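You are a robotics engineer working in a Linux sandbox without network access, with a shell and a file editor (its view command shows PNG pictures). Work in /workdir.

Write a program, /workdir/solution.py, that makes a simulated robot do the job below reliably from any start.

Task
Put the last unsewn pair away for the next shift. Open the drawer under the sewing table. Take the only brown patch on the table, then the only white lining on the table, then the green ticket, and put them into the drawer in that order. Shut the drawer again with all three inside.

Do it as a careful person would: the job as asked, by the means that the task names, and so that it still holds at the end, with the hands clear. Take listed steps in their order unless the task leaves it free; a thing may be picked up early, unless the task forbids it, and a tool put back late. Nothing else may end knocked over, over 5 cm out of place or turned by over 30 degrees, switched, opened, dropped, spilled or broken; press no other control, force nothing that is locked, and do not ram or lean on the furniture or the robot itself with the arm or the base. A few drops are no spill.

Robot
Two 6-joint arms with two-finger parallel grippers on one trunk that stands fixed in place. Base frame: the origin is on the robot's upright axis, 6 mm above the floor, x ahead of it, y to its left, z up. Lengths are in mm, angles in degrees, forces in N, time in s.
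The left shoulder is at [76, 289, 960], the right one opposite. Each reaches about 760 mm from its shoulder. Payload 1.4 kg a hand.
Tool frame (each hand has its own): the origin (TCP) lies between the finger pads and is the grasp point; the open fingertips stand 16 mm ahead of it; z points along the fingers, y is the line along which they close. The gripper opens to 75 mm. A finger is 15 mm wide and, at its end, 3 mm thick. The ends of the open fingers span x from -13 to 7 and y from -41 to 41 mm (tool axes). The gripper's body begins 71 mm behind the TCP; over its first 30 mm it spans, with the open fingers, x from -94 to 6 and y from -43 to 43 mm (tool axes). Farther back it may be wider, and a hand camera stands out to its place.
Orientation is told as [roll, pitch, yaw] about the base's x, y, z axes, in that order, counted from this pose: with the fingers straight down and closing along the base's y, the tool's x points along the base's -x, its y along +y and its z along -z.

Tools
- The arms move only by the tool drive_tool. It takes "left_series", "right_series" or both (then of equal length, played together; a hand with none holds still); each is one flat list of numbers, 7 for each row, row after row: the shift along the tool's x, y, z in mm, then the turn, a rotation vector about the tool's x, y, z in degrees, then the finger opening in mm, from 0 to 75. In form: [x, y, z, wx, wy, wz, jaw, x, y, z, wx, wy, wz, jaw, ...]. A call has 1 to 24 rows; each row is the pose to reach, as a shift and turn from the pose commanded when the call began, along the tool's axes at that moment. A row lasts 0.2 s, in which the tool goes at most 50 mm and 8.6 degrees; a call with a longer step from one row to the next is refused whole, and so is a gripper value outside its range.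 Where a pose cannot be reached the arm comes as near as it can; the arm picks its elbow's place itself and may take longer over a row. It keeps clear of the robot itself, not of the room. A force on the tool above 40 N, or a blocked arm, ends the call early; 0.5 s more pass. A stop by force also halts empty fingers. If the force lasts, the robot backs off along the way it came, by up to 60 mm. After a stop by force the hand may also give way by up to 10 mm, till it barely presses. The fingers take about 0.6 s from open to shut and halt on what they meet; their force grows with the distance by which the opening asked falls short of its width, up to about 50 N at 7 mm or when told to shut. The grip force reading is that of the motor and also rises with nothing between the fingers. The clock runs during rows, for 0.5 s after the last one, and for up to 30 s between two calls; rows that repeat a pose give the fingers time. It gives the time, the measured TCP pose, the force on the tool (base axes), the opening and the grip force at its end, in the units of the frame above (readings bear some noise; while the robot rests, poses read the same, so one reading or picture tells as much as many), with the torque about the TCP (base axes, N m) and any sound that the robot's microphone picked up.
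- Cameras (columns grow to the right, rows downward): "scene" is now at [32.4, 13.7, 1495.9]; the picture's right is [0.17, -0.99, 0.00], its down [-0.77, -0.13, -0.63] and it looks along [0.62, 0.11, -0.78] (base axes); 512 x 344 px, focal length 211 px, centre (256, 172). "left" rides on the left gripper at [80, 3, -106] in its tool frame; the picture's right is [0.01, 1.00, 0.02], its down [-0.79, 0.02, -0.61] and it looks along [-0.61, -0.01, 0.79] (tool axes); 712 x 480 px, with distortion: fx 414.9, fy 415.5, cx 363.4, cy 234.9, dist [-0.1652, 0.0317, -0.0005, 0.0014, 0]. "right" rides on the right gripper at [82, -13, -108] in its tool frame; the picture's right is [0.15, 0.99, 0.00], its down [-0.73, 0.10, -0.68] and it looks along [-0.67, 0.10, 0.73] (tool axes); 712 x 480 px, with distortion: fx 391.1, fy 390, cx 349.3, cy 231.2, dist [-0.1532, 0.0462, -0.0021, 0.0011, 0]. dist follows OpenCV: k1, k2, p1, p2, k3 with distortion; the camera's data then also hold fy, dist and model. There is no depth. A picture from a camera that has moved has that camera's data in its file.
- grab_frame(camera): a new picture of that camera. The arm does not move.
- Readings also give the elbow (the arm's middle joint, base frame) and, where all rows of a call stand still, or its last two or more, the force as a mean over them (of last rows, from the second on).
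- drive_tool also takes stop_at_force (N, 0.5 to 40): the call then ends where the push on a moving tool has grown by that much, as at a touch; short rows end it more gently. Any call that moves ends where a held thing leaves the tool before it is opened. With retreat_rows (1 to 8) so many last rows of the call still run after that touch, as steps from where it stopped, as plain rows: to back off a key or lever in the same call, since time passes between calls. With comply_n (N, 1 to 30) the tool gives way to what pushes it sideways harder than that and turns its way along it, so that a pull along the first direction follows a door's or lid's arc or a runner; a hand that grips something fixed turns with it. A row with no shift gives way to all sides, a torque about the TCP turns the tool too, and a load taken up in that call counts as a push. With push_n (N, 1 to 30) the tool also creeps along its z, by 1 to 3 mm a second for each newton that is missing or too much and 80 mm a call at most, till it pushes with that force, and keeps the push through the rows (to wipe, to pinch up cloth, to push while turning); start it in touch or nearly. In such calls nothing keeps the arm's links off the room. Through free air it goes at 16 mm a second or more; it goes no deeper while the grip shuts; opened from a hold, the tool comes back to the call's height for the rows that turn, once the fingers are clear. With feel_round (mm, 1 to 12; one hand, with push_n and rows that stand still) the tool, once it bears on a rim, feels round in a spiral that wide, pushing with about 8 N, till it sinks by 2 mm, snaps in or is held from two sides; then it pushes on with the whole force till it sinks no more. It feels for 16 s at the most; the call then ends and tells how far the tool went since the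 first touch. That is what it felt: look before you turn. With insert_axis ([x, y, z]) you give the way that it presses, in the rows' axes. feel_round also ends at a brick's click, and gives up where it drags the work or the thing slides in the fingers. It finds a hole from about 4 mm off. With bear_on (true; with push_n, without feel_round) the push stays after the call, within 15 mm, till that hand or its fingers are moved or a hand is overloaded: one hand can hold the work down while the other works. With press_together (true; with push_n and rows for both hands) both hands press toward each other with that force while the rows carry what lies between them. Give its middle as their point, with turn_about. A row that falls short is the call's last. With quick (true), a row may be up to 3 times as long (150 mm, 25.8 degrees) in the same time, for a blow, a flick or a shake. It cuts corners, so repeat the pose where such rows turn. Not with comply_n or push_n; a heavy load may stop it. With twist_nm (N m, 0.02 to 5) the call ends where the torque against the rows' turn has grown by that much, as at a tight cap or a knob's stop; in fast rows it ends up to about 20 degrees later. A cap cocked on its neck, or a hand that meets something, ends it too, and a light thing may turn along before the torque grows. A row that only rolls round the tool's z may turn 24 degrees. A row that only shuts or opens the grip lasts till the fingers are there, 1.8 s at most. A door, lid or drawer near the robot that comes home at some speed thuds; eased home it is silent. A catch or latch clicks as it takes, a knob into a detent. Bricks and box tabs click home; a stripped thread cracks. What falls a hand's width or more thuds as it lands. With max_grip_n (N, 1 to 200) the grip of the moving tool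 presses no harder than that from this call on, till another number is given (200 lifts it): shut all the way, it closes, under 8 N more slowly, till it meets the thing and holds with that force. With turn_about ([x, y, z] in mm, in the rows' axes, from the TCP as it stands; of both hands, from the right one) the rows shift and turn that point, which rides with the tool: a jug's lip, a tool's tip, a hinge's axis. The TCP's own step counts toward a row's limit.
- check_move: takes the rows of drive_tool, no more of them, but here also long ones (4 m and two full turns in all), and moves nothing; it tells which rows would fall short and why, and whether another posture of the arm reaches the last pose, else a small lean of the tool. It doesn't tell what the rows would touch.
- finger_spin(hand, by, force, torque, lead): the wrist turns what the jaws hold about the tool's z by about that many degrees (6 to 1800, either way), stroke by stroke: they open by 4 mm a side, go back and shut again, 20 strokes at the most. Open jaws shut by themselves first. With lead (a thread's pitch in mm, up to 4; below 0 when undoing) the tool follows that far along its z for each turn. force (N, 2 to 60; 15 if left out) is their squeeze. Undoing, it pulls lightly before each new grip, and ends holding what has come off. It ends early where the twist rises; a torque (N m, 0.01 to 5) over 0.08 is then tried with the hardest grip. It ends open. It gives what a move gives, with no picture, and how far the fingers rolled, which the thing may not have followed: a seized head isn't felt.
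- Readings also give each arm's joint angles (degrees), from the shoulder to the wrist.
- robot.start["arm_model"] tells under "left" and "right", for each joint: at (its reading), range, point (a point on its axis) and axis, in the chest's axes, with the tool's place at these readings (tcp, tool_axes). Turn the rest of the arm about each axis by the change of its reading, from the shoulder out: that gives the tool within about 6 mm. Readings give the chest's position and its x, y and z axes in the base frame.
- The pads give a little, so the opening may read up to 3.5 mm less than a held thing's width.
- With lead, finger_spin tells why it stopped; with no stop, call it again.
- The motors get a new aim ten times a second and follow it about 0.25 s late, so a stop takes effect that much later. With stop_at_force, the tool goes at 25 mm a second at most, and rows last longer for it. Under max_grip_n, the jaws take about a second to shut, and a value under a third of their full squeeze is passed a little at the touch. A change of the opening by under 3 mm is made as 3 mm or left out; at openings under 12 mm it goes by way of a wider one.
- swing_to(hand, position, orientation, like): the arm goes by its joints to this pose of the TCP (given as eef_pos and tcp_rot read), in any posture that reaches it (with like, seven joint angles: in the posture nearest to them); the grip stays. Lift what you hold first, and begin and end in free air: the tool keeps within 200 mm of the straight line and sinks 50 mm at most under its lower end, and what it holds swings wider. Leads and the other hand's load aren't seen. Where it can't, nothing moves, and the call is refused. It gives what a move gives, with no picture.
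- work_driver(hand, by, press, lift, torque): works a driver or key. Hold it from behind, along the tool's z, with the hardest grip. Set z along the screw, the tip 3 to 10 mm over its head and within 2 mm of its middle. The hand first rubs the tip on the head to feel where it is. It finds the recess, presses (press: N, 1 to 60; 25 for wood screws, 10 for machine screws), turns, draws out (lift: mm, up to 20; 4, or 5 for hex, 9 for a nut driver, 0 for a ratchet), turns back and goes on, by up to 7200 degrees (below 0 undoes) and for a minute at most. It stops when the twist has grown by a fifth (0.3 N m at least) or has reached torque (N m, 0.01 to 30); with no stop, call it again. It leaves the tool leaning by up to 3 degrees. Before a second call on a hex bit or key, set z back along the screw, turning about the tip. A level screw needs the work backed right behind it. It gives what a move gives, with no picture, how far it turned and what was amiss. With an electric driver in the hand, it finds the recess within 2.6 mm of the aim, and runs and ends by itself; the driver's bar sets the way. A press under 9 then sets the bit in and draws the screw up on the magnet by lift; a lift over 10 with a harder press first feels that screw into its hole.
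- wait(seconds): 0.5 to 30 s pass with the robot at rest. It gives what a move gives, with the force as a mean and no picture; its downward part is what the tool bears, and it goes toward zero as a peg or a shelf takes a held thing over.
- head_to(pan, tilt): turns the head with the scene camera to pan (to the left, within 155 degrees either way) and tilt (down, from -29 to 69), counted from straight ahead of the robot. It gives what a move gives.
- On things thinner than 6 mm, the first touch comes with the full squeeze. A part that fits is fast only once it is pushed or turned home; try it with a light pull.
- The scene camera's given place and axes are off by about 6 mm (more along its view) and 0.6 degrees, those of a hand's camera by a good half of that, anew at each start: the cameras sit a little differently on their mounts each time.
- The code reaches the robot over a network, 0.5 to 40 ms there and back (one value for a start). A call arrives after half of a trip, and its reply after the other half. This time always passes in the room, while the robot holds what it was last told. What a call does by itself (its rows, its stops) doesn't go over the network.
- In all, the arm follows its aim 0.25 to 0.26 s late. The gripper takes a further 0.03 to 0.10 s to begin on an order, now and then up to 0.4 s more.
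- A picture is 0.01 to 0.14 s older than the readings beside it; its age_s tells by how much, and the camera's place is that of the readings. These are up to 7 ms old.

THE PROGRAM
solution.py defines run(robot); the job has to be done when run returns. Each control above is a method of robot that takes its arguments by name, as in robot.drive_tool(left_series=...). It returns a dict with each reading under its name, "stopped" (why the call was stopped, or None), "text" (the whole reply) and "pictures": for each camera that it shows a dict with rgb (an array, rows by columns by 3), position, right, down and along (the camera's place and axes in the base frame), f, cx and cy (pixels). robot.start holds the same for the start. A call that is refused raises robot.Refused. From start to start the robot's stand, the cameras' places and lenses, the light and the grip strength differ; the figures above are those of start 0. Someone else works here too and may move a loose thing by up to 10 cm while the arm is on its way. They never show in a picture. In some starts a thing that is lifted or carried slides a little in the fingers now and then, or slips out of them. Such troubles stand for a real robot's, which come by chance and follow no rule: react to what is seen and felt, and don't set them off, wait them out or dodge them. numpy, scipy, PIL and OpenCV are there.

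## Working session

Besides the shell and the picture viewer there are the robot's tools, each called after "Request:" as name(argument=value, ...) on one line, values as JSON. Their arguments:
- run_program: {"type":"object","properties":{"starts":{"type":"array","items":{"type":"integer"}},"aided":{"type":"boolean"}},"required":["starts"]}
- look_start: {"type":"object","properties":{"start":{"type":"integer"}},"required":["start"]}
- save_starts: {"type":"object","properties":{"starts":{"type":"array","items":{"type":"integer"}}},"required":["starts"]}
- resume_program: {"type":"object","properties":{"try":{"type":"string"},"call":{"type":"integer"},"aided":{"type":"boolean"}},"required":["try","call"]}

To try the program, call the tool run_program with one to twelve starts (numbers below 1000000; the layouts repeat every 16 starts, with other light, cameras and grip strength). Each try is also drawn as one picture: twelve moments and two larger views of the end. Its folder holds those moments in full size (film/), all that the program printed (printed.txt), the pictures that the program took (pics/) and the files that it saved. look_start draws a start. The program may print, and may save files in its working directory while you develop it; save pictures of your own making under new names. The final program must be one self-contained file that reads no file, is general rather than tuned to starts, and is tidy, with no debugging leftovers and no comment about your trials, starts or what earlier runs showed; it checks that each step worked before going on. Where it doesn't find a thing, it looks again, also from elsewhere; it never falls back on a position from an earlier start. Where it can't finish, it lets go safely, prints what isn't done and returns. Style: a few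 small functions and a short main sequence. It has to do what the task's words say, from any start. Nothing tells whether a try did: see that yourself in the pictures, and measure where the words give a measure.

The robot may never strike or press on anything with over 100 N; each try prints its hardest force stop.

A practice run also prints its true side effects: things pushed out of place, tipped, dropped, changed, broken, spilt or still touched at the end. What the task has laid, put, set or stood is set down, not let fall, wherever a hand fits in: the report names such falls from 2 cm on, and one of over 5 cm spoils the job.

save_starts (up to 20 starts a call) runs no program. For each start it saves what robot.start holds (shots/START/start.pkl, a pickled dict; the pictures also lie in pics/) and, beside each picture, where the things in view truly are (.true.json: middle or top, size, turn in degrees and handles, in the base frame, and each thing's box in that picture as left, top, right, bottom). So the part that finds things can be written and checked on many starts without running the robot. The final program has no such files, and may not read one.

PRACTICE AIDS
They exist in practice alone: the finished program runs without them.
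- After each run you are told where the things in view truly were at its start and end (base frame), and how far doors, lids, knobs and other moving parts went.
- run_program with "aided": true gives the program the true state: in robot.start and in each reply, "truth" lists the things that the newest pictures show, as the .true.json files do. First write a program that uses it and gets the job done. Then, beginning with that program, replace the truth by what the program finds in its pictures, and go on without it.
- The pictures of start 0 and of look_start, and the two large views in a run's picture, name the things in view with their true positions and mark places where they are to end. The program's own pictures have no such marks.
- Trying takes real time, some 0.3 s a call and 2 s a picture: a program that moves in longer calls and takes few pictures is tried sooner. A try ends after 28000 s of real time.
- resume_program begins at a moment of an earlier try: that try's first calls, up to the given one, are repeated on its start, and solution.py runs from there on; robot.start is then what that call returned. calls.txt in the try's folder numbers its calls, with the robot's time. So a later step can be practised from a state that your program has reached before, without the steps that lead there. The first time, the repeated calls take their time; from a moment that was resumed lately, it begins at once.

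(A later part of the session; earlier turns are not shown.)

```bash
cd /workdir && cat src/30_vision.py dev/log.py dev/e4.py dev/mk.sh
```

```text
# ---------------------------------------------------------------- seeing

def project(picture, points):
    """Pixel columns and rows of base-frame points."""
    offset = points - picture["position"]
    depth = np.maximum(offset @ picture["along"], 1e-3)
    x, y = offset @ picture["right"] / depth, offset @ picture["down"] / depth
    k1, k2, p1, p2, k3 = picture.get("dist", np.zeros(5))
    r2 = x * x + y * y
    gain = 1 + r2 * (k1 + r2 * (k2 + r2 * k3))
    column = picture["cx"] + picture["f"] * (x * gain + 2 * p1 * x * y + p2 * (r2 + 2 * x * x))
    row = picture["cy"] + picture.get("fy", picture["f"]) * (y * gain + p1 * (r2 + 2 * y * y) + 2 * p2 * x * y)
    return np.where(r2 < 4, column, -9), np.where(r2 < 4, row, -9)


def sample(picture, image, points):
    """What an image holds where the points show in it; NaN for points out of view."""
    column, row = project(picture, points)
    return ndimage.map_coordinates(image, [row, column], order=1, cval=np.nan)


def brightness(picture, blur=0.7):
    return np.log(cv2.GaussianBlur(picture["rgb"].mean(axis=2), (0, 0), blur) + 8)


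def grid(us, vs, ws=(0.0,)):
    return np.stack(np.meshgrid(us, vs, ws, indexing="ij"), axis=-1).squeeze()


def contrast(bright, dark, most):
    return np.clip(np.nan_to_num(bright - dark), -most, most) / most


def find_table(picture):
    """The frame in which the top's bright rectangle fits best, or None."""
    image, step = brightness(picture, 1.0), 10
    (_, right, _), (depth, left, _) = TOP
    us, vs = np.arange(100, 1700, step), np.arange(-1700, 1100, step)
    deep, wide = depth // step, (left - right) // step
    best = (0.0, None)
    for yaw in np.arange(-110, 111, 2.0):
        frame = Table((0, 0, USUAL_HEIGHT), yaw)
        view = sample(picture, image, frame.base(grid(us, vs)))
        along = np.cumsum(contrast(np.roll(view, -1, 0), np.roll(view, 2, 0), 0.5), axis=1)
        across = np.cumsum(contrast(np.roll(view, 1, 1), np.roll(view, -2, 1), 0.5), axis=0)
        long_sides, short_sides = along[:, wide:] - along[:, :-wide], across[deep:] - across[:-deep]
        back = ndimage.maximum_filter1d(-long_sides, 11, axis=0)
        score = (long_sides[:-deep] + short_sides[:, wide:] + back[deep:] / 2) / (1.5 * wide + deep)
        i, j = np.unravel_index(score.argmax(), score.shape)
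        if score[i, j] > best[0]:
            best = (score[i, j], frame.shifted((us[i], vs[j + wide] - left, 0)))
    find_table.score = best[0]
    if best[0] < 0.35:
        return None
    table = best[1]
    for _ in range(2):
        shift, slant = find_edge(picture, table, 0, 0.0, span=270) or (0, 0)
        table = table.shifted((shift, 0, 0), -slant)
    offsets = np.arange(-40, 41.0)
    view = sample(picture, brightness(picture), table.base(grid(np.arange(25, 250, 5), left + offsets)))
    fall = np.nan_to_num(np.exp(view[:, :-6]) - np.exp(view[:, 6:])).mean(axis=0)
    return table.shifted((0, offsets[3 + fall.argmax()], 0))


def find_edge(picture, table, axis, middle, span=140):
    """How far along u (axis 0) or w (axis 2) the top's front edge shows from where the frame
    has it at v = middle, and its slant in degrees; None if it doesn't show."""
    image = brightness(picture)
    camera = table.local(picture["position"])
    pixel = length(camera - (0, middle, 0)) / picture["f"]
    sight = camera * (1, 0, 1) / length(camera[[0, 2]])
    inward = np.array([sight[2], 0, -sight[0]]) * max(1.5, 0.8 * pixel)
    offsets, slants, vs = np.arange(-40, 40.1, 1.0), np.arange(-9, 9.1, 0.25), np.linspace(-span, span, 57)
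    points = np.zeros((len(offsets), len(slants), len(vs), 3))
    points[..., 1] = middle + vs
    points[..., axis] = offsets[:, None, None] + np.tan(np.radians(slants))[:, None] * vs

    def rise(line):
        inner, outer = (sample(picture, image, table.base(line + side)) for side in (inward, -inward))
        return np.tanh(np.nan_to_num(inner - outer) / 0.25), np.nan_to_num(inner)

    steps, level = rise(points)
    lit = np.clip(1 + 1.2 * (level - np.percentile(image, 95)), 0.1, 1)
    upper = score = (steps * lit).mean(axis=2)
    if camera[0] < -20:  # the face's lower edge shows too and tells the two edges apart
        lower = rise(points + (0, 0, TOP[0][2]))[0].mean(axis=2)
        score = upper + 0.5 * ndimage.maximum_filter(lower, (21, 17))
    i, j = np.unravel_index(score.argmax(), score.shape)
    find_edge.score = upper[i, j]
    return (offsets[i], slants[j]) if upper[i, j] > 0.08 else None


def handle_shape():
    """Points along the middle of the handle's bow, from the bar's middle, and its direction there."""
    half = np.array([(24, 48), (19, 48), (14, 48), (9, 47.5), (5, 45.5), (2, 42.5), (0.5, 39),
                     (0, 33), (0, 24), (0, 15), (0, 5)])
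    points = np.c_[np.vstack([half, half[::-1] * (1, -1)]), np.zeros(2 * len(half))]
    return points, np.gradient(points, axis=0)


def handle_match(picture, image, table, places, tilt=(0, 0, 0)):
    """How much a bright bow stands out at each of the places (table frame)."""
    points, tangents = (part @ turn(tilt).T for part in handle_shape())
    sideways = np.cross(tangents, places.mean(axis=0) + points - table.local(picture["position"]))
    sideways /= np.linalg.norm(sideways, axis=1, keepdims=True)
    a, b, c, d, e = (sample(picture, image, table.base(places[:, None] + points + sideways * offset))
                     for offset in (-8, -2.5, 0, 2.5, 8))
    middle = (b + c + d) / 3
    return np.minimum(np.tanh(np.nan_to_num(middle - a) / 0.4), np.tanh(np.nan_to_num(middle - e) / 0.4)).mean(axis=1)


def find_pull(picture, table):
    """How far the drawer stands out, by its handle in a head picture; None if that is hidden."""
    places = HANDLE + grid(np.arange(-240, 8.0), np.arange(-12, 13, 2.0)).reshape(-1, 3)
    score = handle_match(picture, brightness(picture, 0.4), table, places)
    find_pull.score = score.max(), places[score.argmax()]
    return HANDLE[0] - places[score.argmax(), 0] if score.max() > 0.2 else None


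def find_handle(picture, table, within):
    """How far from its expected place a hand's camera sees the handle, or None."""
    image = brightness(picture, 1.5)
    steps = np.arange(-within, within + 1, 4.0)
    offsets = grid(steps, steps, steps).reshape(-1, 3)
    score = handle_match(picture, image, table, table.handle() + offsets)

    def misfit(x):
        doubt = np.sum((x[:3] / within) ** 2) * 0.03 + np.sum((x[3:] / 5) ** 2) * 0.01
        return doubt - handle_match(picture, image, table, table.handle() + x[None, :3], x[3:])[0]

    starts = [np.r_[offsets[i], 0, 0, 0] for i in np.argsort(-score)[:4]]
    best = min((optimize.minimize(misfit, x, method="Nelder-Mead", options=dict(
        initial_simplex=np.vstack([x, x + 3 * np.eye(6)]), maxfev=250)) for x in starts), key=lambda r: r.fun)
    find_handle.score = -best.fun, best.x
    return best.x[:3] if best.fun < -0.3 else None



# ======== dev overlay
import pickle, sys, time
np.set_printoptions(precision=1,suppress=True,linewidth=200)
class Spy:
    def __init__(s,r):
        s._r=r; s.start=r.start; s.Refused=r.Refused; s.truth={}; s.n=0; s.T=None; s._note(r.start)
        d=s.truth.get('table drawer')
        h=np.array(d['handles'][0])-np.array(d['axis'])*(d['now']+10)+(0,0,82) if d else np.zeros(3)
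        k=min(FRAMES,key=lambda f:length(np.array(f[1])-h))
        s.T=Table(k[1],k[2])
    def _note(s,rep):
        for t in rep.get('truth') or []: s.truth[t['name']]=t
    def __getattr__(s,name):
        f=getattr(s._r,name)
        def g(**k):
            rep=f(**k); s.n+=1; s._note(rep)
            fr=sys._getframe(1); st=[]
            while fr and fr.f_code.co_name not in('run','_run'): st.append(fr.f_code.co_name); fr=fr.f_back
            st=[x for x in st if x not in('follow','<lambda>','<genexpr>','look')]
            tag='/'.join(st[:3][::-1])
            if name=='drive_tool':
                h='left' if 'left_series' in k else 'right'
                R=Rotation.from_euler("xyz",rep[h+'_tcp_rot'],degrees=True).as_matrix()@FINGERS_DOWN
                e=Rotation.from_matrix(s.T.axes.T@R@FINGERS_AHEAD.T).as_euler('ZYX',degrees=True)
                ex=[l for l in rep['text'].split('\n') if not l.startswith(('left_','right_','clock','chest','head')) and 'allow a turn' not in l]
                print(f"{s.n} {rep['clock']} {tag} {h[0]}",s.T.local(rep[h+'_eef_pos']+R@TIP),np.round(e[[1,0,2]]).astype(int),'F',np.round(np.array(rep[h+'_force'])@s.T.axes).astype(int),'w',rep[h+'_gripper_width'],round(rep[h+'_finger_force']),*(['!!']+ex if ex else []))
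            elif name=='grab_frame':
                print(s.n,tag,'PIC',k['camera'])
                c=CELL[0] if CELL else None
                pickle.dump(dict(rep,alltruth=s.truth,T=(s.T.origin,s.T.yaw),tag=tag,table=(c.table.origin,c.table.yaw,c.table.pulled) if c and c.table else None,stack=st),open(f"f{s.n:03d}_{k['camera']}.pkl",'wb'))
            return rep
        return g
    def tell(s,n):
        for m,t in s.truth.items():
            if n.split()[-1] in m and 'own_corners' in t: print('    TRUE',m,s.T.local(t['centre']),'top %.0f'%(t['top_z']-s.T.origin[2]),t['lies_open'],*[np.round(s.T.local(c)).astype(int) for c in t['own_corners']])
CELL=[]
def run(robot):
    robot=Spy(robot); cell=Cell(robot); CELL.append(cell); table=cell.table=robot.T
    table.pulled=robot.truth['table drawer']['now']
    for a in cell.arms: cell.park(a)
    c=table.base((100,0,0)); robot.head_to(pan=float(np.degrees(np.arctan2(c[1],c[0]))),tilt=50); robot.grab_frame(camera='scene')
    p0=table.pulled
    def stages(d0,d1,heading,roll,PULL):
        yield table.with_drawer(PULL),table.pose(HANDLE-(PULL,0,0),d1,heading,roll,30),24
        yield table,table.pose(HANDLE-(p0,0,0),d0,heading,roll,80),34
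        for t in (0,.33,.66,1):
            p=PULL*t
            yield table.with_drawer(p).shifted((15,0,0)),table.pose(HANDLE-(p,0,0),d0+(d1-d0)*t,heading,roll,-14),24
    arm,(d0,d1,hd,roll,PULL)=cell.choose('handle',product((35,42,50),(45,60,70,80),range(-30,31,15),(90,-90),(215,200,185)),stages,lambda d0,d1,h,r,p:abs(d0-42)*.3+abs(d1-60)*.1+abs(h)*.15+(215-p)*.4)
    print(arm.side,d0,d1,hd,roll,PULL); cell.use(arm); print('<%.0f>'%cell.score); arm.jaw=34
    H=HANDLE-(p0,0,0)
    arm.travel(table,table.pose(H,d0,hd,roll,80)); arm.look()
    arm.reach(table.pose(H,d0,hd,roll,30)); arm.look()
    arm.reach(table.pose(H,d0,hd,roll,-14),12); arm.grip(0); arm.look()
    arm.line(table.pose(HANDLE-(PULL+8,0,0),d1,hd,roll,-14),12); table.pulled=PULL
    print('drawer',robot.truth['table drawer']['now'])
    arm.line(arm.pose()); arm.grip(24); arm.shift(-44*arm.aim[1][:,2]); print('drawer',robot.truth['table drawer']['now'])
    for name,vv in(('brown patch',-50),('white lining',60),('green bundle ticket',30)):
        t=robot.truth[name]; c=table.local(t['centre']); c[2]=0
        half=36 if 'ticket' in name else 68 if 'patch' in name else 62
        uc=max(9,half-35); start=c+(max(uc,21)-uc,0,0); mid=np.array([max(uc,21),c[1],0]); end=np.array([max(uc,21),vv,0])
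        def stages(*o):
            for p in (start-UP*5,end,start+UP*50,end+UP*40): yield table,table.pose(p,*o),0
        arm,o=cell.choose('slide',product(range(40,111,10),range(-45,46,15),range(-90,91,45)),stages,lambda d,h,r:np.hypot(d-80,h)*.2+abs(r)*.03)
        print(name,'slide',arm.side,o); cell.use(arm); print('<%.0f>'%cell.score); arm.jaw=0
        arm.travel(table,table.pose(start+UP*50,*o)); arm.look()
        arm.reach(table.pose(start+UP*22,*o)); arm.look()
        arm.shift(-UP*44,8); z=table.local(arm.pose()[0])[2]; robot.tell(name); arm.look()
        arm.line(table.pose(mid+UP*(z-12),*o),10)
        arm.line(table.pose(end+UP*(z-12),*o),10); robot.tell(name)
        miss=(table.base(end)-arm.pose()[0])*(1,1,0); arm.shift(miss,5); robot.tell(name); arm.look()
        arm.line((arm.pose()[0]+UP*5,arm.aim[1]),8); arm.shift(UP*35); robot.tell(name)
        c=table.local(robot.truth[name]['centre']); g=np.array([-1,c[1],2.]); 
        lay=np.array([-25-uc,-20,DRAWER_FLOOR+14])
        def stages(d,h,r,d2):
            yield table,table.pose(g,d,h,r),54
            yield table,table.pose(g-(55,0,0),d,h,r),54
            yield table,table.pose(lay,d2,h,r),14
            yield table,table.pose((-100,-20,20),(d+d2)/2,h,r),0
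            yield table,table.pose(lay,d2,h,r,60),14
        arm,(d,h,r,d2)=cell.choose('take',product((10,15,20,25,30),range(-45,46,15),(-90,90),(40,50,60)),stages,lambda d,h,r,d2:abs(d-12)*.5+abs(h)*.2+abs(d2-45)*.1)
        print(name,'take',arm.side,d,h,r,d2); cell.use(arm); print('<%.0f>'%cell.score); arm.jaw=54
        arm.travel(table,table.pose(g+(-55,0,30),d,h,r)); arm.look()
        arm.reach(table.pose(g+(-55,0,0),d,h,r))
        arm.line(table.pose(g+(22,0,0),d,h,r),8); arm.look(); robot.tell(name)
        p=table.local(arm.pose()[0]); print('lower tip',table.local(arm.pose()[0]-np.sign(r)*arm.pose()[1][:,1]*28))
        arm.line(table.pose((p[0]-3-28*np.sin(np.radians(d)),g[1],5),d,h,r),8); arm.look()
        arm.grip(0); arm.look(); robot.tell(name)
        arm.shift(UP*15,10); arm.line(table.pose((-100,-20,20),(d+d2)/2,h,r),15); arm.look(); robot.tell(name)
        arm.line(table.pose((lay[0]-20,-20,-35),d2,h,r),15); arm.look(); robot.tell(name)
        arm.line(table.pose(lay,d2,h,r),8); arm.look(); robot.tell(name)
        arm.grip(14); robot.tell(name)
        arm.line(table.pose(lay+(-45,0,20),d2,h,r),8); arm.look(); robot.tell(name)
        arm.shift(UP*110); arm.look()
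    cell.park(arm); robot.grab_frame(camera='scene')
cd /workdir; cat src/[1-3]*.py dev/frames.py > dev/core.py
```

```bash
cd /workdir && cat dev/frames.py dev/fake.py dev/m.py dev/lib.py dev/tf.py
```

```text
FRAMES=[([322.7, 84.1, 928.4, 403.5, -261.8, 927.4], [557.0, -103.0, 754.9], 3.67), ([289.8, 164.3, 1016.8, 310.6, -115.4, 965.3], [438.5, -44.4, 751.9], 44.69), ([311.8, 114.1, 971.5, 296.9, -151.4, 970.5], [565.9, -74.5, 757.1], 45.38), ([265.1, 60.5, 982.5, 299.7, -143.7, 980.9], [434.9, -81.2, 767.9], -40.49), ([338.9, 202.1, 964.7, 309.8, -125.6, 965.2], [462.2, -21.3, 750.9], 49.9), ([302.8, 136.4, 1008.7, 316.9, -101.0, 973.6], [441.8, -30.2, 759.9], 39.62), ([301.1, 140.7, 982.9, 248.9, -109.6, 1028.4], [461.6, -62.6, 768.5], 44.89), ([259.5, 81.8, 1006.5, 380.6, -212.4, 941.3], [589.5, -127.1, 769.1], 45.58), ([369.3, 136.1, 936.9, 284.3, -174.8, 1002.8], [467.2, -49.2, 764.1], -0.59), ([303.4, 138.5, 967.5, 304.2, -134.3, 967.1], [422.3, -48.2, 753.1], 47.13), ([308.2, 124.4, 965.4, 302.9, -137.2, 964.8], [531.4, -24.6, 751.1], -1.6), ([302.5, 134.9, 968.5, 305.8, -129.4, 968.9], [419.0, -79.1, 755.3], 44.18), ([264.5, 293.7, 986.2, 271.8, 7.2, 928.1], [404.3, 308.8, 754.9], 88.47), ([247.4, 112.9, 1021.7, 261.6, -75.2, 1009.4], [482.4, -6.9, 763.9], -42.28), ([269.9, 46.3, 978.6, 293.5, -159.4, 1003.2], [476.8, -140.0, 763.9], 1.53), ([261.3, 82.1, 1003.7, 283.2, -176.5, 1005.2], [488.2, -151.9, 759.1], -2.32)]
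# kinematic stand-in for the robot, to check planning offline
import sys,pickle,json,importlib.util,os,time
sys.path.insert(0,'/workdir/dev'); os.chdir('/workdir')
from tf import truth,rpy2R,R2rpy,rv,np
class Fake:
    Refused=RuntimeError
    def __init__(s,i):
        s.start=pickle.load(open(f'/workdir/shots/{i}/start.pkl','rb')); s.start['truth']=list(truth(i).values()); s.c=dict(s.start,text='')
    def drive_tool(s,**k):
        for h in('left','right'):
            if h+'_series' in k:
                rows=np.reshape(k[h+'_series'],(-1,7)); d=np.diff(np.vstack([np.zeros(7),rows]),axis=0)
                Rs=[np.eye(3)]+[rv(r[3:6]) for r in rows]
                assert len(rows)<=24 and np.linalg.norm(d[:,:3],axis=1).max()<=50,d
                if np.linalg.norm(d[:,3:6],axis=1).max()>8.6: print('ROTSTEP',np.linalg.norm(d[:,3:6],axis=1).max())
                R=rpy2R(s.c[h+'_tcp_rot']); s.c[h+'_eef_pos']=list(s.c[h+'_eef_pos']+R@rows[-1,:3]); s.c[h+'_tcp_rot']=list(R2rpy(R@rv(rows[-1,3:6]))); s.c[h+'_gripper_width']=rows[-1,6]
        s.c['clock']=round(s.c['clock']+.5+.2*len(rows),1); return dict(s.c)
    def head_to(s,**k): return dict(s.c)
    def grab_frame(s,camera): return dict(s.c,pictures={camera:{}})
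if __name__=='__main__':
  for i in map(int,sys.argv[1:]):
    os.chdir('/workdir'); f=Fake(i); os.makedirs('/tmp/fk',exist_ok=True); os.chdir('/tmp/fk')
    sp=importlib.util.spec_from_file_location('s','/workdir/solution.py'); m=importlib.util.module_from_spec(sp); sp.loader.exec_module(m)
    print('START',i); t=time.time()
    try: m.run(f)
    except m.Trouble as e: print('TROUBLE',e)
    print('END',f.c['clock'],round(time.time()-t,1))
import sys,cv2,numpy as np,glob,os
# usage: m.py out cols width files...
out,cols,w=sys.argv[1],int(sys.argv[2]),int(sys.argv[3]); ims=[]
for f in sys.argv[4:]:
    im=cv2.imread(f); im=cv2.resize(im,(w,int(w*480/712)),interpolation=cv2.INTER_AREA if im.shape[1]>w else cv2.INTER_CUBIC)
    p=f.split('/'); cv2.putText(im,(p[1].split('_')[-1]+' ' if len(p)>2 else '')+os.path.basename(f)[:-4],(4,16),0,0.5,(0,255,255),1); ims.append(im)
while len(ims)%cols: ims.append(ims[0]*0)
cv2.imwrite(out,np.vstack([np.hstack(ims[i:i+cols]) for i in range(0,len(ims),cols)]))
import numpy as np, cv2, pickle, time
from scipy.spatial.transform import Rotation as Rot
np.set_printoptions(precision=1,suppress=True,linewidth=200)
R0=np.diag([-1.,1.,-1.]); UP=np.array([0,0,1.])
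def unit(v): v=np.asarray(v,float); return v/np.linalg.norm(v)
def rpy2R(a): return Rot.from_euler('xyz',a,degrees=True).as_matrix()@R0
def R2rpy(R): return Rot.from_matrix(R@R0).as_euler('xyz',degrees=True)
def rv(v): return Rot.from_rotvec(v,degrees=True).as_matrix()
def torv(R): return Rot.from_matrix(R).as_rotvec(degrees=True)
def frame(z,y):
    z=unit(z); y=unit(y-z*np.dot(y,z)); return np.column_stack([np.cross(y,z),y,z])
class Kin:
    def __init__(s,start,side):
        m=start['arm_model'][side]; C=np.array(start['chest axes']).T; c=np.array(start['chest position'])
        s.idx=[i for i,r in enumerate(m['range']) if r[1]>r[0]]
        s.at=np.array(m['at'])[s.idx]; s.rng=np.array(m['range'])[s.idx]
        s.pt=np.array(m['point'])[s.idx]@C.T+c; s.ax=np.array(m['axis'])[s.idx]@C.T
        s.ax/=np.linalg.norm(s.ax,axis=1)[:,None]
        s.p=C@np.array(m['tcp'])+c; s.R=Rot.from_matrix(C@np.array(m['tool_axes']).T).as_matrix()
    def fk(s,q):
        R=np.eye(3); t=np.zeros(3); P=[];A=[]
        for i in range(6):
            P.append(R@s.pt[i]+t); A.append(R@s.ax[i])
            r=cv2.Rodrigues(s.ax[i]*np.radians(q[i]-s.at[i]))[0]
            t=t+R@(s.pt[i]-r@s.pt[i]); R=R@r
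        return R@s.p+t,R@s.R,np.array(P),np.array(A)
    def ik(s,p,R,q=None,n=40):
        q=s.at.copy() if q is None else np.array(q,float)
        for _ in range(n):
            p1,R1,P,A=s.fk(q)
            e=np.r_[p-p1,200*cv2.Rodrigues(R@R1.T)[0].ravel()]
            err=np.linalg.norm(e)
            if err<0.3: break
            J=np.vstack([np.cross(A,p1-P).T,200*A.T])
            d=np.degrees(np.linalg.solve(J.T@J+(25+err)*np.eye(6),J.T@e))
            d*=min(1,30/np.abs(d).max())
            q=np.clip(q+d,s.rng[:,0],s.rng[:,1])
        return q,err,min((q-s.rng[:,0]).min(),(s.rng[:,1]-q).min())
class Bot:
    def __init__(s,robot):
        s.r=robot; s.last=dict(robot.start); s.n=0; s.truth={}; s.note(robot.start)
    def note(s,rep):
        s.last.update(rep)
        tr=rep.get('truth')
        if tr:
            for t in (tr['things'] if isinstance(tr,dict) else tr): s.truth[t['name']]=t
        return rep
    def pose(s,h): return np.array(s.last[h+'_eef_pos'],float),rpy2R(s.last[h+'_tcp_rot'])
    def show(s,h,tag=''):
        l=s.last
        print(tag,'t',l['clock'],h,l[h+'_eef_pos'],l[h+'_tcp_rot'],'F',l[h+'_force'],'w',l[h+'_gripper_width'],l[h+'_finger_force'],'q',l[h+'_joint angles'],l['stopped'] or '',l.get('sound',''))
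    def rows(s,h,rows,**k):
        s.last.pop('sound',None)
        return s.note(s.r.drive_tool(**{h+'_series':[float(x) for x in np.ravel(rows)]},**k))
    def rel(s,h,d=(0,0,0),w=(0,0,0),jaw=75,step=40,astep=7,hold=0,**k):
        p,R=s.pose(h); d=np.array(d,float); w=np.array(w,float)
        n=max(1,int(np.ceil(max(np.linalg.norm(d)/step,np.linalg.norm(w)/astep))))
        parts=int(np.ceil(n/(24-hold))); m=int(np.ceil(n/parts))
        for j in range(parts):
            p,R=s.pose(h)
            rows=[np.r_[R.T@d*(i+1)/m/parts,R.T@w*(i+1)/m/parts,jaw] for i in range(m)]
            rep=s.rows(h,rows+[rows[-1]]*hold,**k)
            if rep['stopped']: break
        return rep
    def go(s,h,p,R,jaw=75,fix=1,**k):
        for i in range(1+fix):
            p0,R1=s.pose(h)
            rep=s.rel(h,np.array(p)-p0,torv(R@R1.T),jaw,**k)
            if rep['stopped']: break
        return rep
    def pic(s,cam,tag=''):
        rep=s.note(s.r.grab_frame(camera=cam)); s.n+=1
        pickle.dump(dict(s.last,pictures=rep['pictures'],alltruth=s.truth),open(f'f{s.n:02d}_{cam}{tag}.pkl','wb'))
        return rep['pictures'][cam]
def table_frame(T):
    d=T['table drawer']; h=np.array(d['handles'][0]); c=np.array(d['centre'])
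    u=(c-h);u[2]=0;u=unit(u); v=np.cross(UP,u)
    return h+u*d['now'],u,v
class Arm:
    HOME=np.array([0,0,90,0,90,0.])
    def __init__(s,b,side):
        s.b=b; s.side=side; s.k=Kin(b.r.start,side); s.aim=b.pose(side); s.jaw=75.
        p,s.Rh,P,A=s.k.fk(s.HOME); W=np.array([P[4][0],P[5][1],P[5][2]])
        s.w=s.Rh.T@(W-p); s.base=P[0]; s.sh=(P[1]-P[0]*[1,1,0])[[0,2]]; s.l1=np.linalg.norm(P[2]-P[1]); f=P[3]-P[2]
        s.l2=np.linalg.norm(f); s.crank=np.arctan2(f[2],f[0]); s.l3=W[0]-P[3][0]; s.sg=np.sign(A.sum(1))
    def ik(s,p,R):
        W=p+R@s.w; d=W-s.base; a=np.arctan2(d[1],d[0]); c,n=np.cos(a),np.sin(a)
        M=np.array([[c,n,0],[-n,c,0],[0,0,1]])@R@s.Rh.T
        ph=np.arctan2(-M[2,0],M[0,0])
        x=np.hypot(d[0],d[1])-s.l3*np.cos(ph)-s.sh[0]; z=W[2]+s.l3*np.sin(ph)-s.sh[1]; r=np.hypot(x,z)
        bend=np.arccos(np.clip((r*r-s.l1**2-s.l2**2)/(2*s.l1*s.l2),-1,1))
        q2=np.arctan2(x,z)-np.arctan2(s.l2*np.sin(bend),s.l1+s.l2*np.cos(bend)); q3=bend+s.crank-np.pi/2
        q=s.HOME+s.sg*np.degrees([a,q2,q3,ph-q2-q3,np.arcsin(np.clip(M[1,0],-1,1)),np.arctan2(-M[1,2],M[1,1])])
        m=min((q-s.k.rng[:,0]).min(),(s.k.rng[:,1]-q).min(),np.degrees(bend)-15 if bend>0 else s.l1+s.l2-r-15)
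        return q,m
    def pose(s): return s.b.pose(s.side)
    def play(s,poses,jaw=None,**k):
        if jaw is not None: s.jaw=jaw
        for i in range(0,len(poses),24):
            p0,R=s.aim; part=poses[i:i+24]
            rep=s.b.rows(s.side,[np.r_[R.T@(p-p0),torv(R.T@Q),s.jaw] for p,Q in part],**k)
            s.aim=part[-1]
            for key in rep:
                if 'reach' in key or 'sound' in key or 'heard' in key: print('   !',key,rep[key])
            if rep['stopped'] or 'push_n' in k or 'comply_n' in k or 'out of reach' in rep['text']:
                s.aim=s.pose()
            if rep['stopped']: break
        return rep
    def line(s,p,R=None,jaw=None,step=30,astep=6,hold=0,**k):
        p0,R1=s.aim; R=R1 if R is None else R; w=torv(R@R1.T); d=np.array(p)-p0
        n=max(1,int(np.ceil(max(np.linalg.norm(d)/step,np.linalg.norm(w)/astep))))
        poses=[(p0+d*t,rv(w*t)@R1) for t in np.arange(1,n+1)/n]
        return s.play(poses+poses[-1:]*hold,jaw,**k)
    def joint(s,p,R,jaw=None):
        q0=s.ik(*s.aim)[0]; q1,m=s.ik(p,R); n=2
        if m<0: print('UNREACHABLE',p,q1)
        while True:
            poses=[s.aim]+[s.k.fk(q0+(q1-q0)*t)[:2] for t in np.arange(1,n)/n]+[(np.array(p,float),R)]
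            if all(np.linalg.norm(a[0]-b[0])<40 and np.linalg.norm(torv(a[1].T@b[1]))<7.5 for a,b in zip(poses,poses[1:])): break
            n+=1
        rep=None
        for i in range(1,len(poses),12): rep=s.play(poses[i:i+12],jaw)
        return rep
    def grip(s,jaw,n=3,**k): return s.play([s.aim]*n,jaw,**k)
    def show(s,tag=''):
        l=s.b.last;h=s.side;p,R=s.pose(); T=s.b.T
        print('%-7s'%tag,l['clock'],h[0],'at',T.T@(p-s.b.o),'err',T.T@(p-s.aim[0]),T.T@torv(R@s.aim[1].T),'F',T.T@l[h+'_force'],'w',l[h+'_gripper_width'],l[h+'_finger_force'],(l['stopped'] or '')[:70])
    def park(s,az=70):
        sg=1 if s.side=='left' else -1
        p,R=s.k.fk(s.HOME+s.sg*np.array([sg*az,-40,50,40,0,0]))[:2]; s.joint(p,R)
def setup(robot):
    b=Bot(robot); o,u,v=table_frame(b.truth); b.o=o; b.T=np.column_stack([u,v,UP])
    b.P=lambda x,y,z:o+b.T@np.array([x,y,z],float); b.loc=lambda p:b.T.T@(np.array(p)-o)
    def side(dip,az,sg):
        a=u*np.cos(np.radians(az))+v*np.sin(np.radians(az)); z=a*np.cos(np.radians(dip))-UP*np.sin(np.radians(dip))
        return frame(z,sg*(UP+a))
    b.side=side
    def tell(n):
        t=b.truth[n]; print('   ',n,b.loc(t['centre']),'top',t['top_z']-o[2],t['lies_open'],*[np.round(b.loc(c)) for c in t['own_corners']])
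    b.tell=tell
    return b,Arm(b,'left'),Arm(b,'right')
def project(pic,P):
    d=np.asarray(P,float)-pic['position']; z=d@pic['along']; x=d@pic['right']/z; y=d@pic['down']/z
    k1,k2,p1,p2,k3=pic.get('dist',np.zeros(5)); r=x*x+y*y; g=1+k1*r+k2*r*r+k3*r**3
    uv=np.stack([pic['cx']+pic['f']*(x*g+2*p1*x*y+p2*(r+2*x*x)),pic['cy']+pic.get('fy',pic['f'])*(y*g+p1*(r+2*y*y)+2*p2*x*y)],-1)
    uv[(z<1)|(r>4)]=-1e4
    return uv
import sys,json; sys.path.insert(0,'dev')
from lib import *
def truth(i):
    T={}
    for c in ['scene','left','right']:
        for t in json.load(open(f'shots/{i%16}/pics/000_{c}.true.json'))['things']: T[t['name']]=t
    return T
def tframe(i):
    T=truth(i); d=T['table drawer']
    A=np.array([[-d['now'],0,0],[179-d['now'],0,-14],[84.8,-120,82.3],[90,170,82.2],[143.3,31.5,82.1]])
    B=np.array([d['handles'][0],d['centre']]+[T[n]['centre'] for n in('brown patch','white lining','green bundle ticket')])
    a=A-A.mean(0); b=B-B.mean(0); y=np.arctan2((a[:,0]*b[:,1]-a[:,1]*b[:,0]).sum(),(a[:,:2]*b[:,:2]).sum())
    R=rv([0,0,np.degrees(y)]); return B.mean(0)-R@A.mean(0),R
def rect(pic,o,R,z,ur,vr,s=1):
    U,V=np.meshgrid(np.arange(ur[1],ur[0],-s),np.arange(vr[1],vr[0],-s),indexing='ij')
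    uv=project(pic,o+np.stack([U,V,U*0+z],-1)@R.T).astype(np.float32)
    return cv2.remap(pic['rgb'],uv[...,0],uv[...,1],cv2.INTER_LINEAR)
def grid(im,ur,vr,s=1,g=100):
    im=np.ascontiguousarray(im[:,:,::-1]).astype(np.uint8)
    for u in range(-1000,1000,g):
        for v in range(-1500,1500,g):
            cv2.drawMarker(im,(int((vr[1]-v)/s),int((ur[1]-u)/s)),(0,0,255) if u or v else (255,0,0),0,7)
    return im
```

```bash
cd /workdir && ls runs/007_start7 runs/007_start7/pics | head -150; nproc; free -g; cat runs/007_start7/printed.txt | cut -c1-220 | head -170
```

```text
runs/007_start7:
calls.txt
f004_scene.pkl
f007_right.pkl
f010_right.pkl
f014_right.pkl
f021_right.pkl
f024_right.pkl
f026_right.pkl
f030_right.pkl
f034_right.pkl
f037_right.pkl
f039_right.pkl
f041_right.pkl
f044_right.pkl
f046_right.pkl
f048_right.pkl
f051_right.pkl
f053_right.pkl
f055_right.pkl
f058_right.pkl
f060_right.pkl
f064_right.pkl
f068_right.pkl
f071_right.pkl
f073_right.pkl
f075_right.pkl
f078_right.pkl
f080_right.pkl
f082_right.pkl
f085_right.pkl
f087_right.pkl
f090_right.pkl
f093_right.pkl
f095_right.pkl
f099_right.pkl
f104_right.pkl
f108_right.pkl
f110_right.pkl
f112_right.pkl
f115_right.pkl
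f117_right.pkl
f119_right.pkl
f122_right.pkl
f124_right.pkl
f127_scene.pkl
film
film.png
pics
printed.txt
solution.py

runs/007_start7/pics:
000_left.json
000_left.png
000_right.json
000_right.png
000_scene.json
000_scene.png
005_scene.json
005_scene.png
009_right.json
009_right.png
012_right.json
012_right.png
016_right.json
016_right.png
025_right.json
025_right.png
028_right.json
028_right.png
030_right.json
030_right.png
035_right.json
035_right.png
040_right.json
040_right.png
044_right.json
044_right.png
046_right.json
046_right.png
048_right.json
048_right.png
052_right.json
052_right.png
054_right.json
054_right.png
056_right.json
056_right.png
060_right.json
060_right.png
062_right.json
062_right.png
064_right.json
064_right.png
068_right.json
068_right.png
070_right.json
070_right.png
075_right.json
075_right.png
080_right.json
080_right.png
083_right.json
083_right.png
085_right.json
085_right.png
088_right.json
088_right.png
091_right.json
091_right.png
093_right.json
093_right.png
096_right.json
096_right.png
099_right.json
099_right.png
101_right.json
101_right.png
105_right.json
105_right.png
108_right.json
108_right.png
110_right.json
110_right.png
115_right.json
115_right.png
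121_right.json
121_right.png
126_right.json
126_right.png
128_right.json
128_right.png
130_right.json
130_right.png
133_right.json
133_right.png
136_right.json
136_right.png
138_right.json
138_right.png
142_right.json
142_right.png
144_right.json
144_right.png
148_scene.json
148_scene.png
2
               total        used        free      shared  buff/cache   available
Mem:               3           0           3           0           0           3
Swap:              0           0           0
1 3.5 park/travel l [213.1 730.2 345.6] [59 11  0] F [-2 -2 -5] w 75.0 0
2 6.9 park/travel r [-646.1   15.1  348.9] [  58 -123   -1] F [-1  0 -3] w 75.0 0
4  PIC scene
right 42 60 0 90 215
<27>
5 12.3 travel r [-150.7 -121.5   46.3] [ 46 -21  75] F [-1  0  2] w 33.5 0
6 13.6 travel r [-67.8  -5.3 -26. ] [42 -1 89] F [-3  3  4] w 33.5 0
7  PIC right
8 14.6 reach/line r [-31.8   0.1 -58.4] [42  0 90] F [-5  4  4] w 33.5 0
9 15.3 reach/shift/line r [-32.8  -0.6 -62.4] [42  0 90] F [-1  1  4] w 33.5 0
10  PIC right
11 16.7 reach/line r [  0.4  -0.6 -85.6] [41  0 89] F [-5  2  3] w 33.5 0
12 17.4 reach/shift/line r [ -1.    0.6 -93. ] [42  0 90] F [-3  3  3] w 33.5 0
13 18.6 grip r [  2.6  -1.3 -89.7] [41  0 89] F [-4  4  4] w 9.7 60
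14  PIC right
15 22.7 line r [-191.    -5.3  -92.9] [55 -2 87] F [10 -1 -3] w 9.7 60
16 23.4 line r [-202.9   -5.7  -93. ] [56 -2 86] F [11 -4 -6] w 9.7 60
drawer 196.5
17 24.2 line r [-201.1   -5.   -93. ] [56 -2 86] F [ 0 -1  0] w 9.7 60
18 25.1 grip r [-202.6   -3.4  -93.6] [56 -2 87] F [ 0  1 -1] w 23.7 0
19 26.0 shift/line r [-226.4   -5.2  -59.8] [57 -2 86] F [ 3 -3 -4] w 23.7 0
drawer 196.5
brown patch slide right (40, -15, 0)
<21>
20 29.3 travel r [  76.3 -120.4   57. ] [ 38 -19 -12] F [-14  10   1] w 0.0 46
21  PIC right
22 30.1 reach/line r [  78.2 -121.6   32.9] [ 38 -19 -12] F [ 2 -2  2] w 0.0 46
23 30.8 reach/shift/line r [  73.2 -117.2   15.6] [ 38 -19 -12] F [ 7 -6  1] w 0.0 46
24  PIC right
25 32.6 shift/line r [  90.6 -131.4   11.4] [ 32 -20 -14] F [-2  2  6] w 0.0 46
    TRUE brown patch [  93.8 -134.2    0.9] top 1 1.0 [ 54 -55   1] [  23 -187    1] [ 132 -213    1] [164 -81   1]
26  PIC right
27 34.4 line r [  44.5 -126.2   12.7] [ 35 -20 -13] F [ 9 -6 -2] w 0.0 46
28 36.5 line r [ 39.9 -58.4  12.4] [ 36 -20 -13] F [ 4 -4 -1] w 0.0 46
    TRUE brown patch [ 38.6 -66.4  -1.1] top 1 1.0 [37 21  1] [-45 -84 -16] [  38 -155    1] [125 -50   1]
29 37.6 shift/line r [ 36.  -49.9  12.3] [ 36 -20 -13] F [ 3 -3  0] w 0.0 46
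    TRUE brown patch [ 35.2 -58.6  -1.1] top 2 1.0 [33 29  1] [-48 -75 -19] [  35 -147    1] [121 -42   1]
30  PIC right
31 38.8 line r [ 33.1 -48.9  13.4] [ 39 -19 -12] F [-7  5  1] w 0.0 46
32 39.7 shift/line r [ 32.6 -49.1  41.6] [ 39 -19 -12] F [-1  0 -2] w 0.0 46
    TRUE brown patch [ 32.4 -57.2  -2.1] top 2 1.0 [31 31  1] [-48 -73 -25] [  31 -145    1] [118 -40   1]
brown patch take right 15 0 90 60
<26>
33 43.4 travel r [-54.5 -59.4  38. ] [15 -1 89] F [1 0 2] w 53.8 0
34  PIC right
35 44.3 reach/line r [-56.1 -57.    4.2] [15  0 90] F [-3  4  4] w 53.8 0
36 46.9 line r [ 14.2 -59.3   2.2] [15  0 90] F [-9  6  6] w 53.8 0
37  PIC right
    TRUE brown patch [ 33.8 -58.6  -5.1] top 10 0.79 [28 29  6] [  3 -73 -61] [  23 -146    8] [112 -45   1]
lower tip [  6.8 -59.1 -24.8]
38 48.0 line r [  3.5 -53.7  -6.6] [16  0 91] F [ 4 -3 -5] w 53.8 0
39  PIC right
40 49.4 grip r [  2.9 -54.6  -3.5] [16  0 91] F [ 1 -2  0] w 0.0 46
41  PIC right
    TRUE brown patch [ 26.  -59.2  -8.1] top 8 0.84 [37 27  3] [-20 -57 -66] [   2 -145   -1] [106 -61   1]
42 50.4 shift/line r [  4.9 -56.4  14.7] [15  0 90] F [ 3 -3 -4] w 0.0 46
43 52.5 line r [-97.5 -18.4  17.5] [37  1 91] F [ 4 -4 -3] w 0.0 46
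44  PIC right
    TRUE brown patch [ 25.3 -59.9  -6.1] top 4 0.98 [44 25  1] [-46 -54 -46] [   1 -145    0] [110 -65   1]
45 54.0 line r [-77.5 -20.1 -30.3] [59  0 90] F [-6  6  3] w 0.0 46
46  PIC right
    TRUE brown patch [ 25.3 -59.9  -6.1] top 4 0.98 [44 25  1] [-46 -54 -46] [   1 -145    0] [110 -65   1]
47 56.1 line r [-60.  -19.3 -90.1] [60  0 90] F [-1  0  0] w 0.0 46
48  PIC right
    TRUE brown patch [ 25.3 -59.9  -6.1] top 4 0.98 [44 25  1] [-46 -54 -46] [   1 -145    0] [110 -65   1]
49 57.3 grip r [-59.  -20.  -89.6] [60  0 90] F [-4  2  1] w 14.0 0
    TRUE brown patch [ 25.3 -59.9  -6.1] top 4 0.98 [44 25  1] [-46 -54 -46] [   1 -145    0] [110 -65   1]
50 59.2 line r [-105.1  -17.1  -80.5] [61  1 91] F [ 4 -3 -3] w 14.0 0
51  PIC right
    TRUE brown patch [ 25.3 -59.9  -6.1] top 4 0.98 [44 25  1] [-46 -54 -46] [   1 -145    0] [110 -65   1]
52 60.6 shift/line r [-105.2  -18.    28.6] [61  0 91] F [ 1 -1 -4] w 14.0 0
53  PIC right
white lining slide right (60, 0, 0)
<26>
54 63.9 travel r [ 79.6 170.3  54.3] [59  1  1] F [-11   3  -1] w 0.0 46
55  PIC right
56 64.7 reach/line r [ 81.6 170.8  32.1] [59  0  1] F [0 0 2] w 0.0 46
57 65.4 reach/shift/line r [ 79.7 169.7  21.8] [59  0  1] F [0 0 2] w 0.0 46
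58  PIC right
59 67.2 shift/line r [103.9 166.7   9.7] [54 -1 -1] F [-8  1  8] w 0.0 46
    TRUE white lining [103.2 166.3  -0.1] top 1 1.0 [ 49 232   0] [ 48 101   0] [162 106   0] [157 231   0]
60  PIC right
61 69.0 line r [ 43.5 169.9  10.3] [57 -1 -1] F [7 0 2] w 0.0 46
62 71.9 line r [32.5 59.6  8. ] [59 -1 -1] F [-7  4  1] w 0.0 46
    TRUE white lining [31.5 62.3 -0.1] top 1 1.0 [-23 128  -3] [-23  -4  -3] [91  3  0] [ 86 128   0]
63 72.8 shift/line r [32.6 59.2  8.3] [58 -1 -2] F [ 6 -2  3] w 0.0 46
    TRUE white lining [32.2 61.6 -0.1] top 1 1.0 [-22 128  -3] [-22  -4  -3] [92  2  0] [ 87 128   0]
64  PIC right
65 74.0 line r [32.9 59.3 17.4] [59  0  0] F [-11   5   0] w 0.0 46
66 74.9 shift/line r [27.6 62.9 35.2] [61  1  1] F [ 5 -3 -3] w 0.0 46
    TRUE white lining [29.3 63.1 -1.1] top 1 1.0 [-23 129  -5] [-24  -2  -6] [88  3  0] [ 84 128   0]
white lining take right 15 0 90 60
<26>
67 79.1 travel r [-56.4  63.8  32.2] [15  0 90] F [-2  1  4] w 54.3 0
68  PIC right
69 80.1 reach/line r [-56.1  64.    2.4] [15  0 90] F [-1  0  5] w 54.3 0
70 82.6 line r [15.2 61.7  7.7] [14  0 90] F [-8  2  6] w 54.2 0
71  PIC right
    TRUE white lining [29.3 63.1 -1.1] top 1 1.0 [-23 129  -5] [-24  -2  -6] [88  3  0] [ 84 128   0]
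lower tip [  8.2  61.5 -19.4]
72 83.8 line r [ 4.9 65.2  0.3] [16  0 91] F [ 2 -1 -1] w 54.3 0
73  PIC right
74 85.2 grip r [ 5.4 64.7  4.8] [15  0 90] F [ 1  0 -2] w 1.5 60
75  PIC right
    TRUE white lining [27.9 61.7  1.9] top 14 1.0 [-23 128   3] [-28   0   8] [85  0  0] [ 84 125   0]
76 86.1 shift/line r [ 3.9 65.3 14.9] [15  0 90] F [ 3 -2 -7] w 1.5 60
77 88.5 line r [-101.9  -15.4   12.9] [38  1 91] F [ 1  1 -2] w 1.5 60
78  PIC right
    TRUE white lining [-98.7 -16.3 -11.1] top 41 0.44 [-120   50   35] [-128  -77   34] [-82 -77 -63] [-84  47 -62]
79 90.0 line r [-70.3 -21.  -30.1] [59  0 89] F [-5  5  2] w 1.5 60
80  PIC right
    TRUE white lining [-65.6 -25.8 -50.1] top 7 0.48 [-89  42 -11] [-94 -84  -1] [-56 -90 -96] [ -56   34 -101]
81 92.2 line r [-52.6 -19.9 -89.2] [59  1 91] F [-5  4  2] w 1.5 60
82  PIC right
    TRUE white lining [-51.4 -24.5 -89.1] top -52 0.53 [-78  41 -71] [-78 -84 -62] [-54 -87 -99] [ -60   37 -104]
83 93.6 grip r [-52.7 -20.4 -89. ] [59  1 91] F [-1  0  0] w 13.6 0
    TRUE white lining [-50.7 -25.2 -87.1] top -53 0.59 [-78  42 -67] [-80 -87 -59] [-54 -87 -99] [ -59   37 -104]
84 95.5 line r [-98.9 -17.3 -80.5] [61  1 91] F [ 3 -3 -3] w 13.6 0
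85  PIC right
    TRUE white lining [-56.4 -25.2 -96.1] top -84 0.64 [-91  40 -95] [-91 -90 -97] [-56 -87 -99] [ -59   38 -104]
86 96.9 shift/line r [-98.9 -18.   27.9] [61  1 91] F [-1 -1 -3] w 13.6 0
87  PIC right
green bundle ticket slide right (50, 0, -90)
<16>
88 101.2 travel r [ 60.7 -13.1  32.1] [ 53  -1 -41] F [-9  4  1] w 0.0 46
89 103.1 travel r [146.1  28.7  55.6] [ 50   0 -89] F [-10   4   0] w 0.0 46
90  PIC right
91 103.9 reach/line r [147.3  28.5  33.7] [ 49   0 -90] F [-8  2  2] w 0.0 46
92 104.6 reach/shift/line r [147.6  30.6  22. ] [ 49   0 -90] F [-1 -1  2] w 0.0 46
93  PIC right
94 106.4 shift/line r [164.8  26.1   5.9] [ 45  -2 -92] F [-12   4   6] w 0.0 46
    TRUE green bundle ticket [151.3  25.8  -0.1] top -0 1.0 [144  60   0] [115  18   0] [159  -9   0] [188  34   0]
95  PIC right
96 109.5 line r [34.  27.7  5.5] [ 47  -1 -92] F [ 3 -1 -1] w 0.0 46
97 110.3 line r [33.7 27.3  5.4] [ 47  -1 -92] F [ 4 -1 -1] w 0.0 46
    TRUE green bundle ticket [22.  32.  -0.1] top -0 1.0 [15 67  0] [-15  24   0] [29 -3  0] [59 40  0]
98 111.4 shift/line r [19.6 28.9  5.2] [ 47  -1 -92] F [ 4 -2  0] w 0.0 46
    TRUE green bundle ticket [ 7.8 33.6 -0.1] top -0 1.0 [ 0 68  0] [-29  25   0] [15 -1  0] [45 42  0]
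99  PIC right
100 112.5 line r [18.4 31.3  5.7] [ 50   0 -90] F [-2  1 -2] w 0.0 46
101 113.5 shift/line r [15.6 31.1 35.2] [ 51   1 -89] F [ 0  0 -4] w 0.0 47
    TRUE green bundle ticket [ 5.7 34.3 -0.1] top -0 1.0 [-2 69  0] [-31  26   0] [13  0  0] [43 42  0]
green bundle ticket take right 15 0 90 60
<26>
102 117.8 travel r [-34.2  32.1  42.8] [26  0 37] F [ 3 -1  1] w 53.8 0
103 120.4 travel r [-55.   35.3  32.5] [15  0 90] F [-3  3  4] w 53.8 0
104  PIC right
105 121.3 reach/line r [-54.9  35.7   4.8] [15  0 90] F [-1  1  5] w 53.8 0
106 122.1 reach/shift/line r [-56.2  33.8   0.4] [15  0 90] F [-1  1  5] w 53.8 0
107 124.6 line r [15.1 33.3  7. ] [15  0 90] F [-9  3  6] w 53.8 0
108  PIC right
    TRUE green bundle ticket [ 5.7 34.3 -0.1] top -0 1.0 [-2 69  0] [-31  26   0] [13  0  0] [43 42  0]
lower tip [  8.   33.4 -20.1]
109 125.8 line r [ 5.3 36.3 -0.8] [16  0 91] F [ 2 -1 -2] w 53.8 0
110  PIC right
111 127.1 grip r [ 5.9 35.7  4.7] [15  0 90] F [ 1  0 -2] w 1.5 57
112  PIC right
    TRUE green bundle ticket [ 7.1 34.3  3.9] top 12 1.0 [ 0 69  5] [-28  26  12] [15  0  1] [43 42  0]
113 128.1 shift/line r [ 4.6 36.7 15.2] [15  0 90] F [ 3 -3 -8] w 1.5 58
114 130.2 line r [-101.5  -14.4   15. ] [37  1 91] F [ 2  0 -3] w 1.5 58
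115  PIC right
    TRUE green bundle ticket [-100.1  -14.8   13.9] top 36 1.0 [-106   20   20] [-129  -24   36] [-94 -48   9] [-71  -6  -8]
116 131.8 line r [-53.3 -22.5 -28.7] [59  0 90] F [-7  6  2] w 1.5 58
117  PIC right
    TRUE green bundle ticket [-55.  -25.2 -30.1] top 2 0.73 [-58   9 -23] [-73 -33   2] [-51 -61 -36] [-36 -18 -61]
118 133.9 line r [-35.3 -19.6 -87.2] [59  1 90] F [-6  6  4] w 1.5 58
119  PIC right
    TRUE green bundle ticket [-34.5 -23.3 -87.1] top -57 0.86 [-40  11 -82] [-56 -32 -57] [-31 -58 -94] [  -5  -15 -106]
120 140.6 grip r [-34.9 -20.6 -86.4] [59  1 90] F [0 0 1] w 14.6 0
    TRUE green bundle ticket [-30.2 -23.3 -84.1] top -62 1.0 [-36  11 -79] [-60 -31 -62] [-25 -57 -89] [   0  -15 -105]
```

View /workdir/start0/pics/000_scene.png

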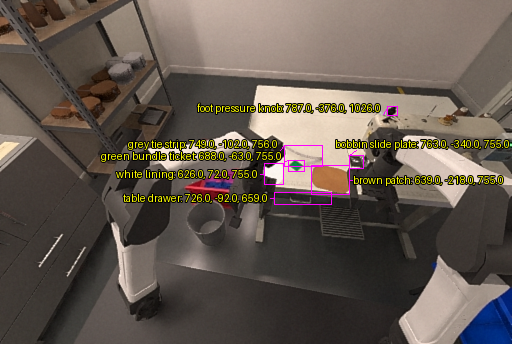

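```bash
cd /workdir && python dev/m.py dev/o.png 4 480 $(ls runs/007_start7/pics/*.png | sed -n 4,27p)
```

```text
(no output)
```

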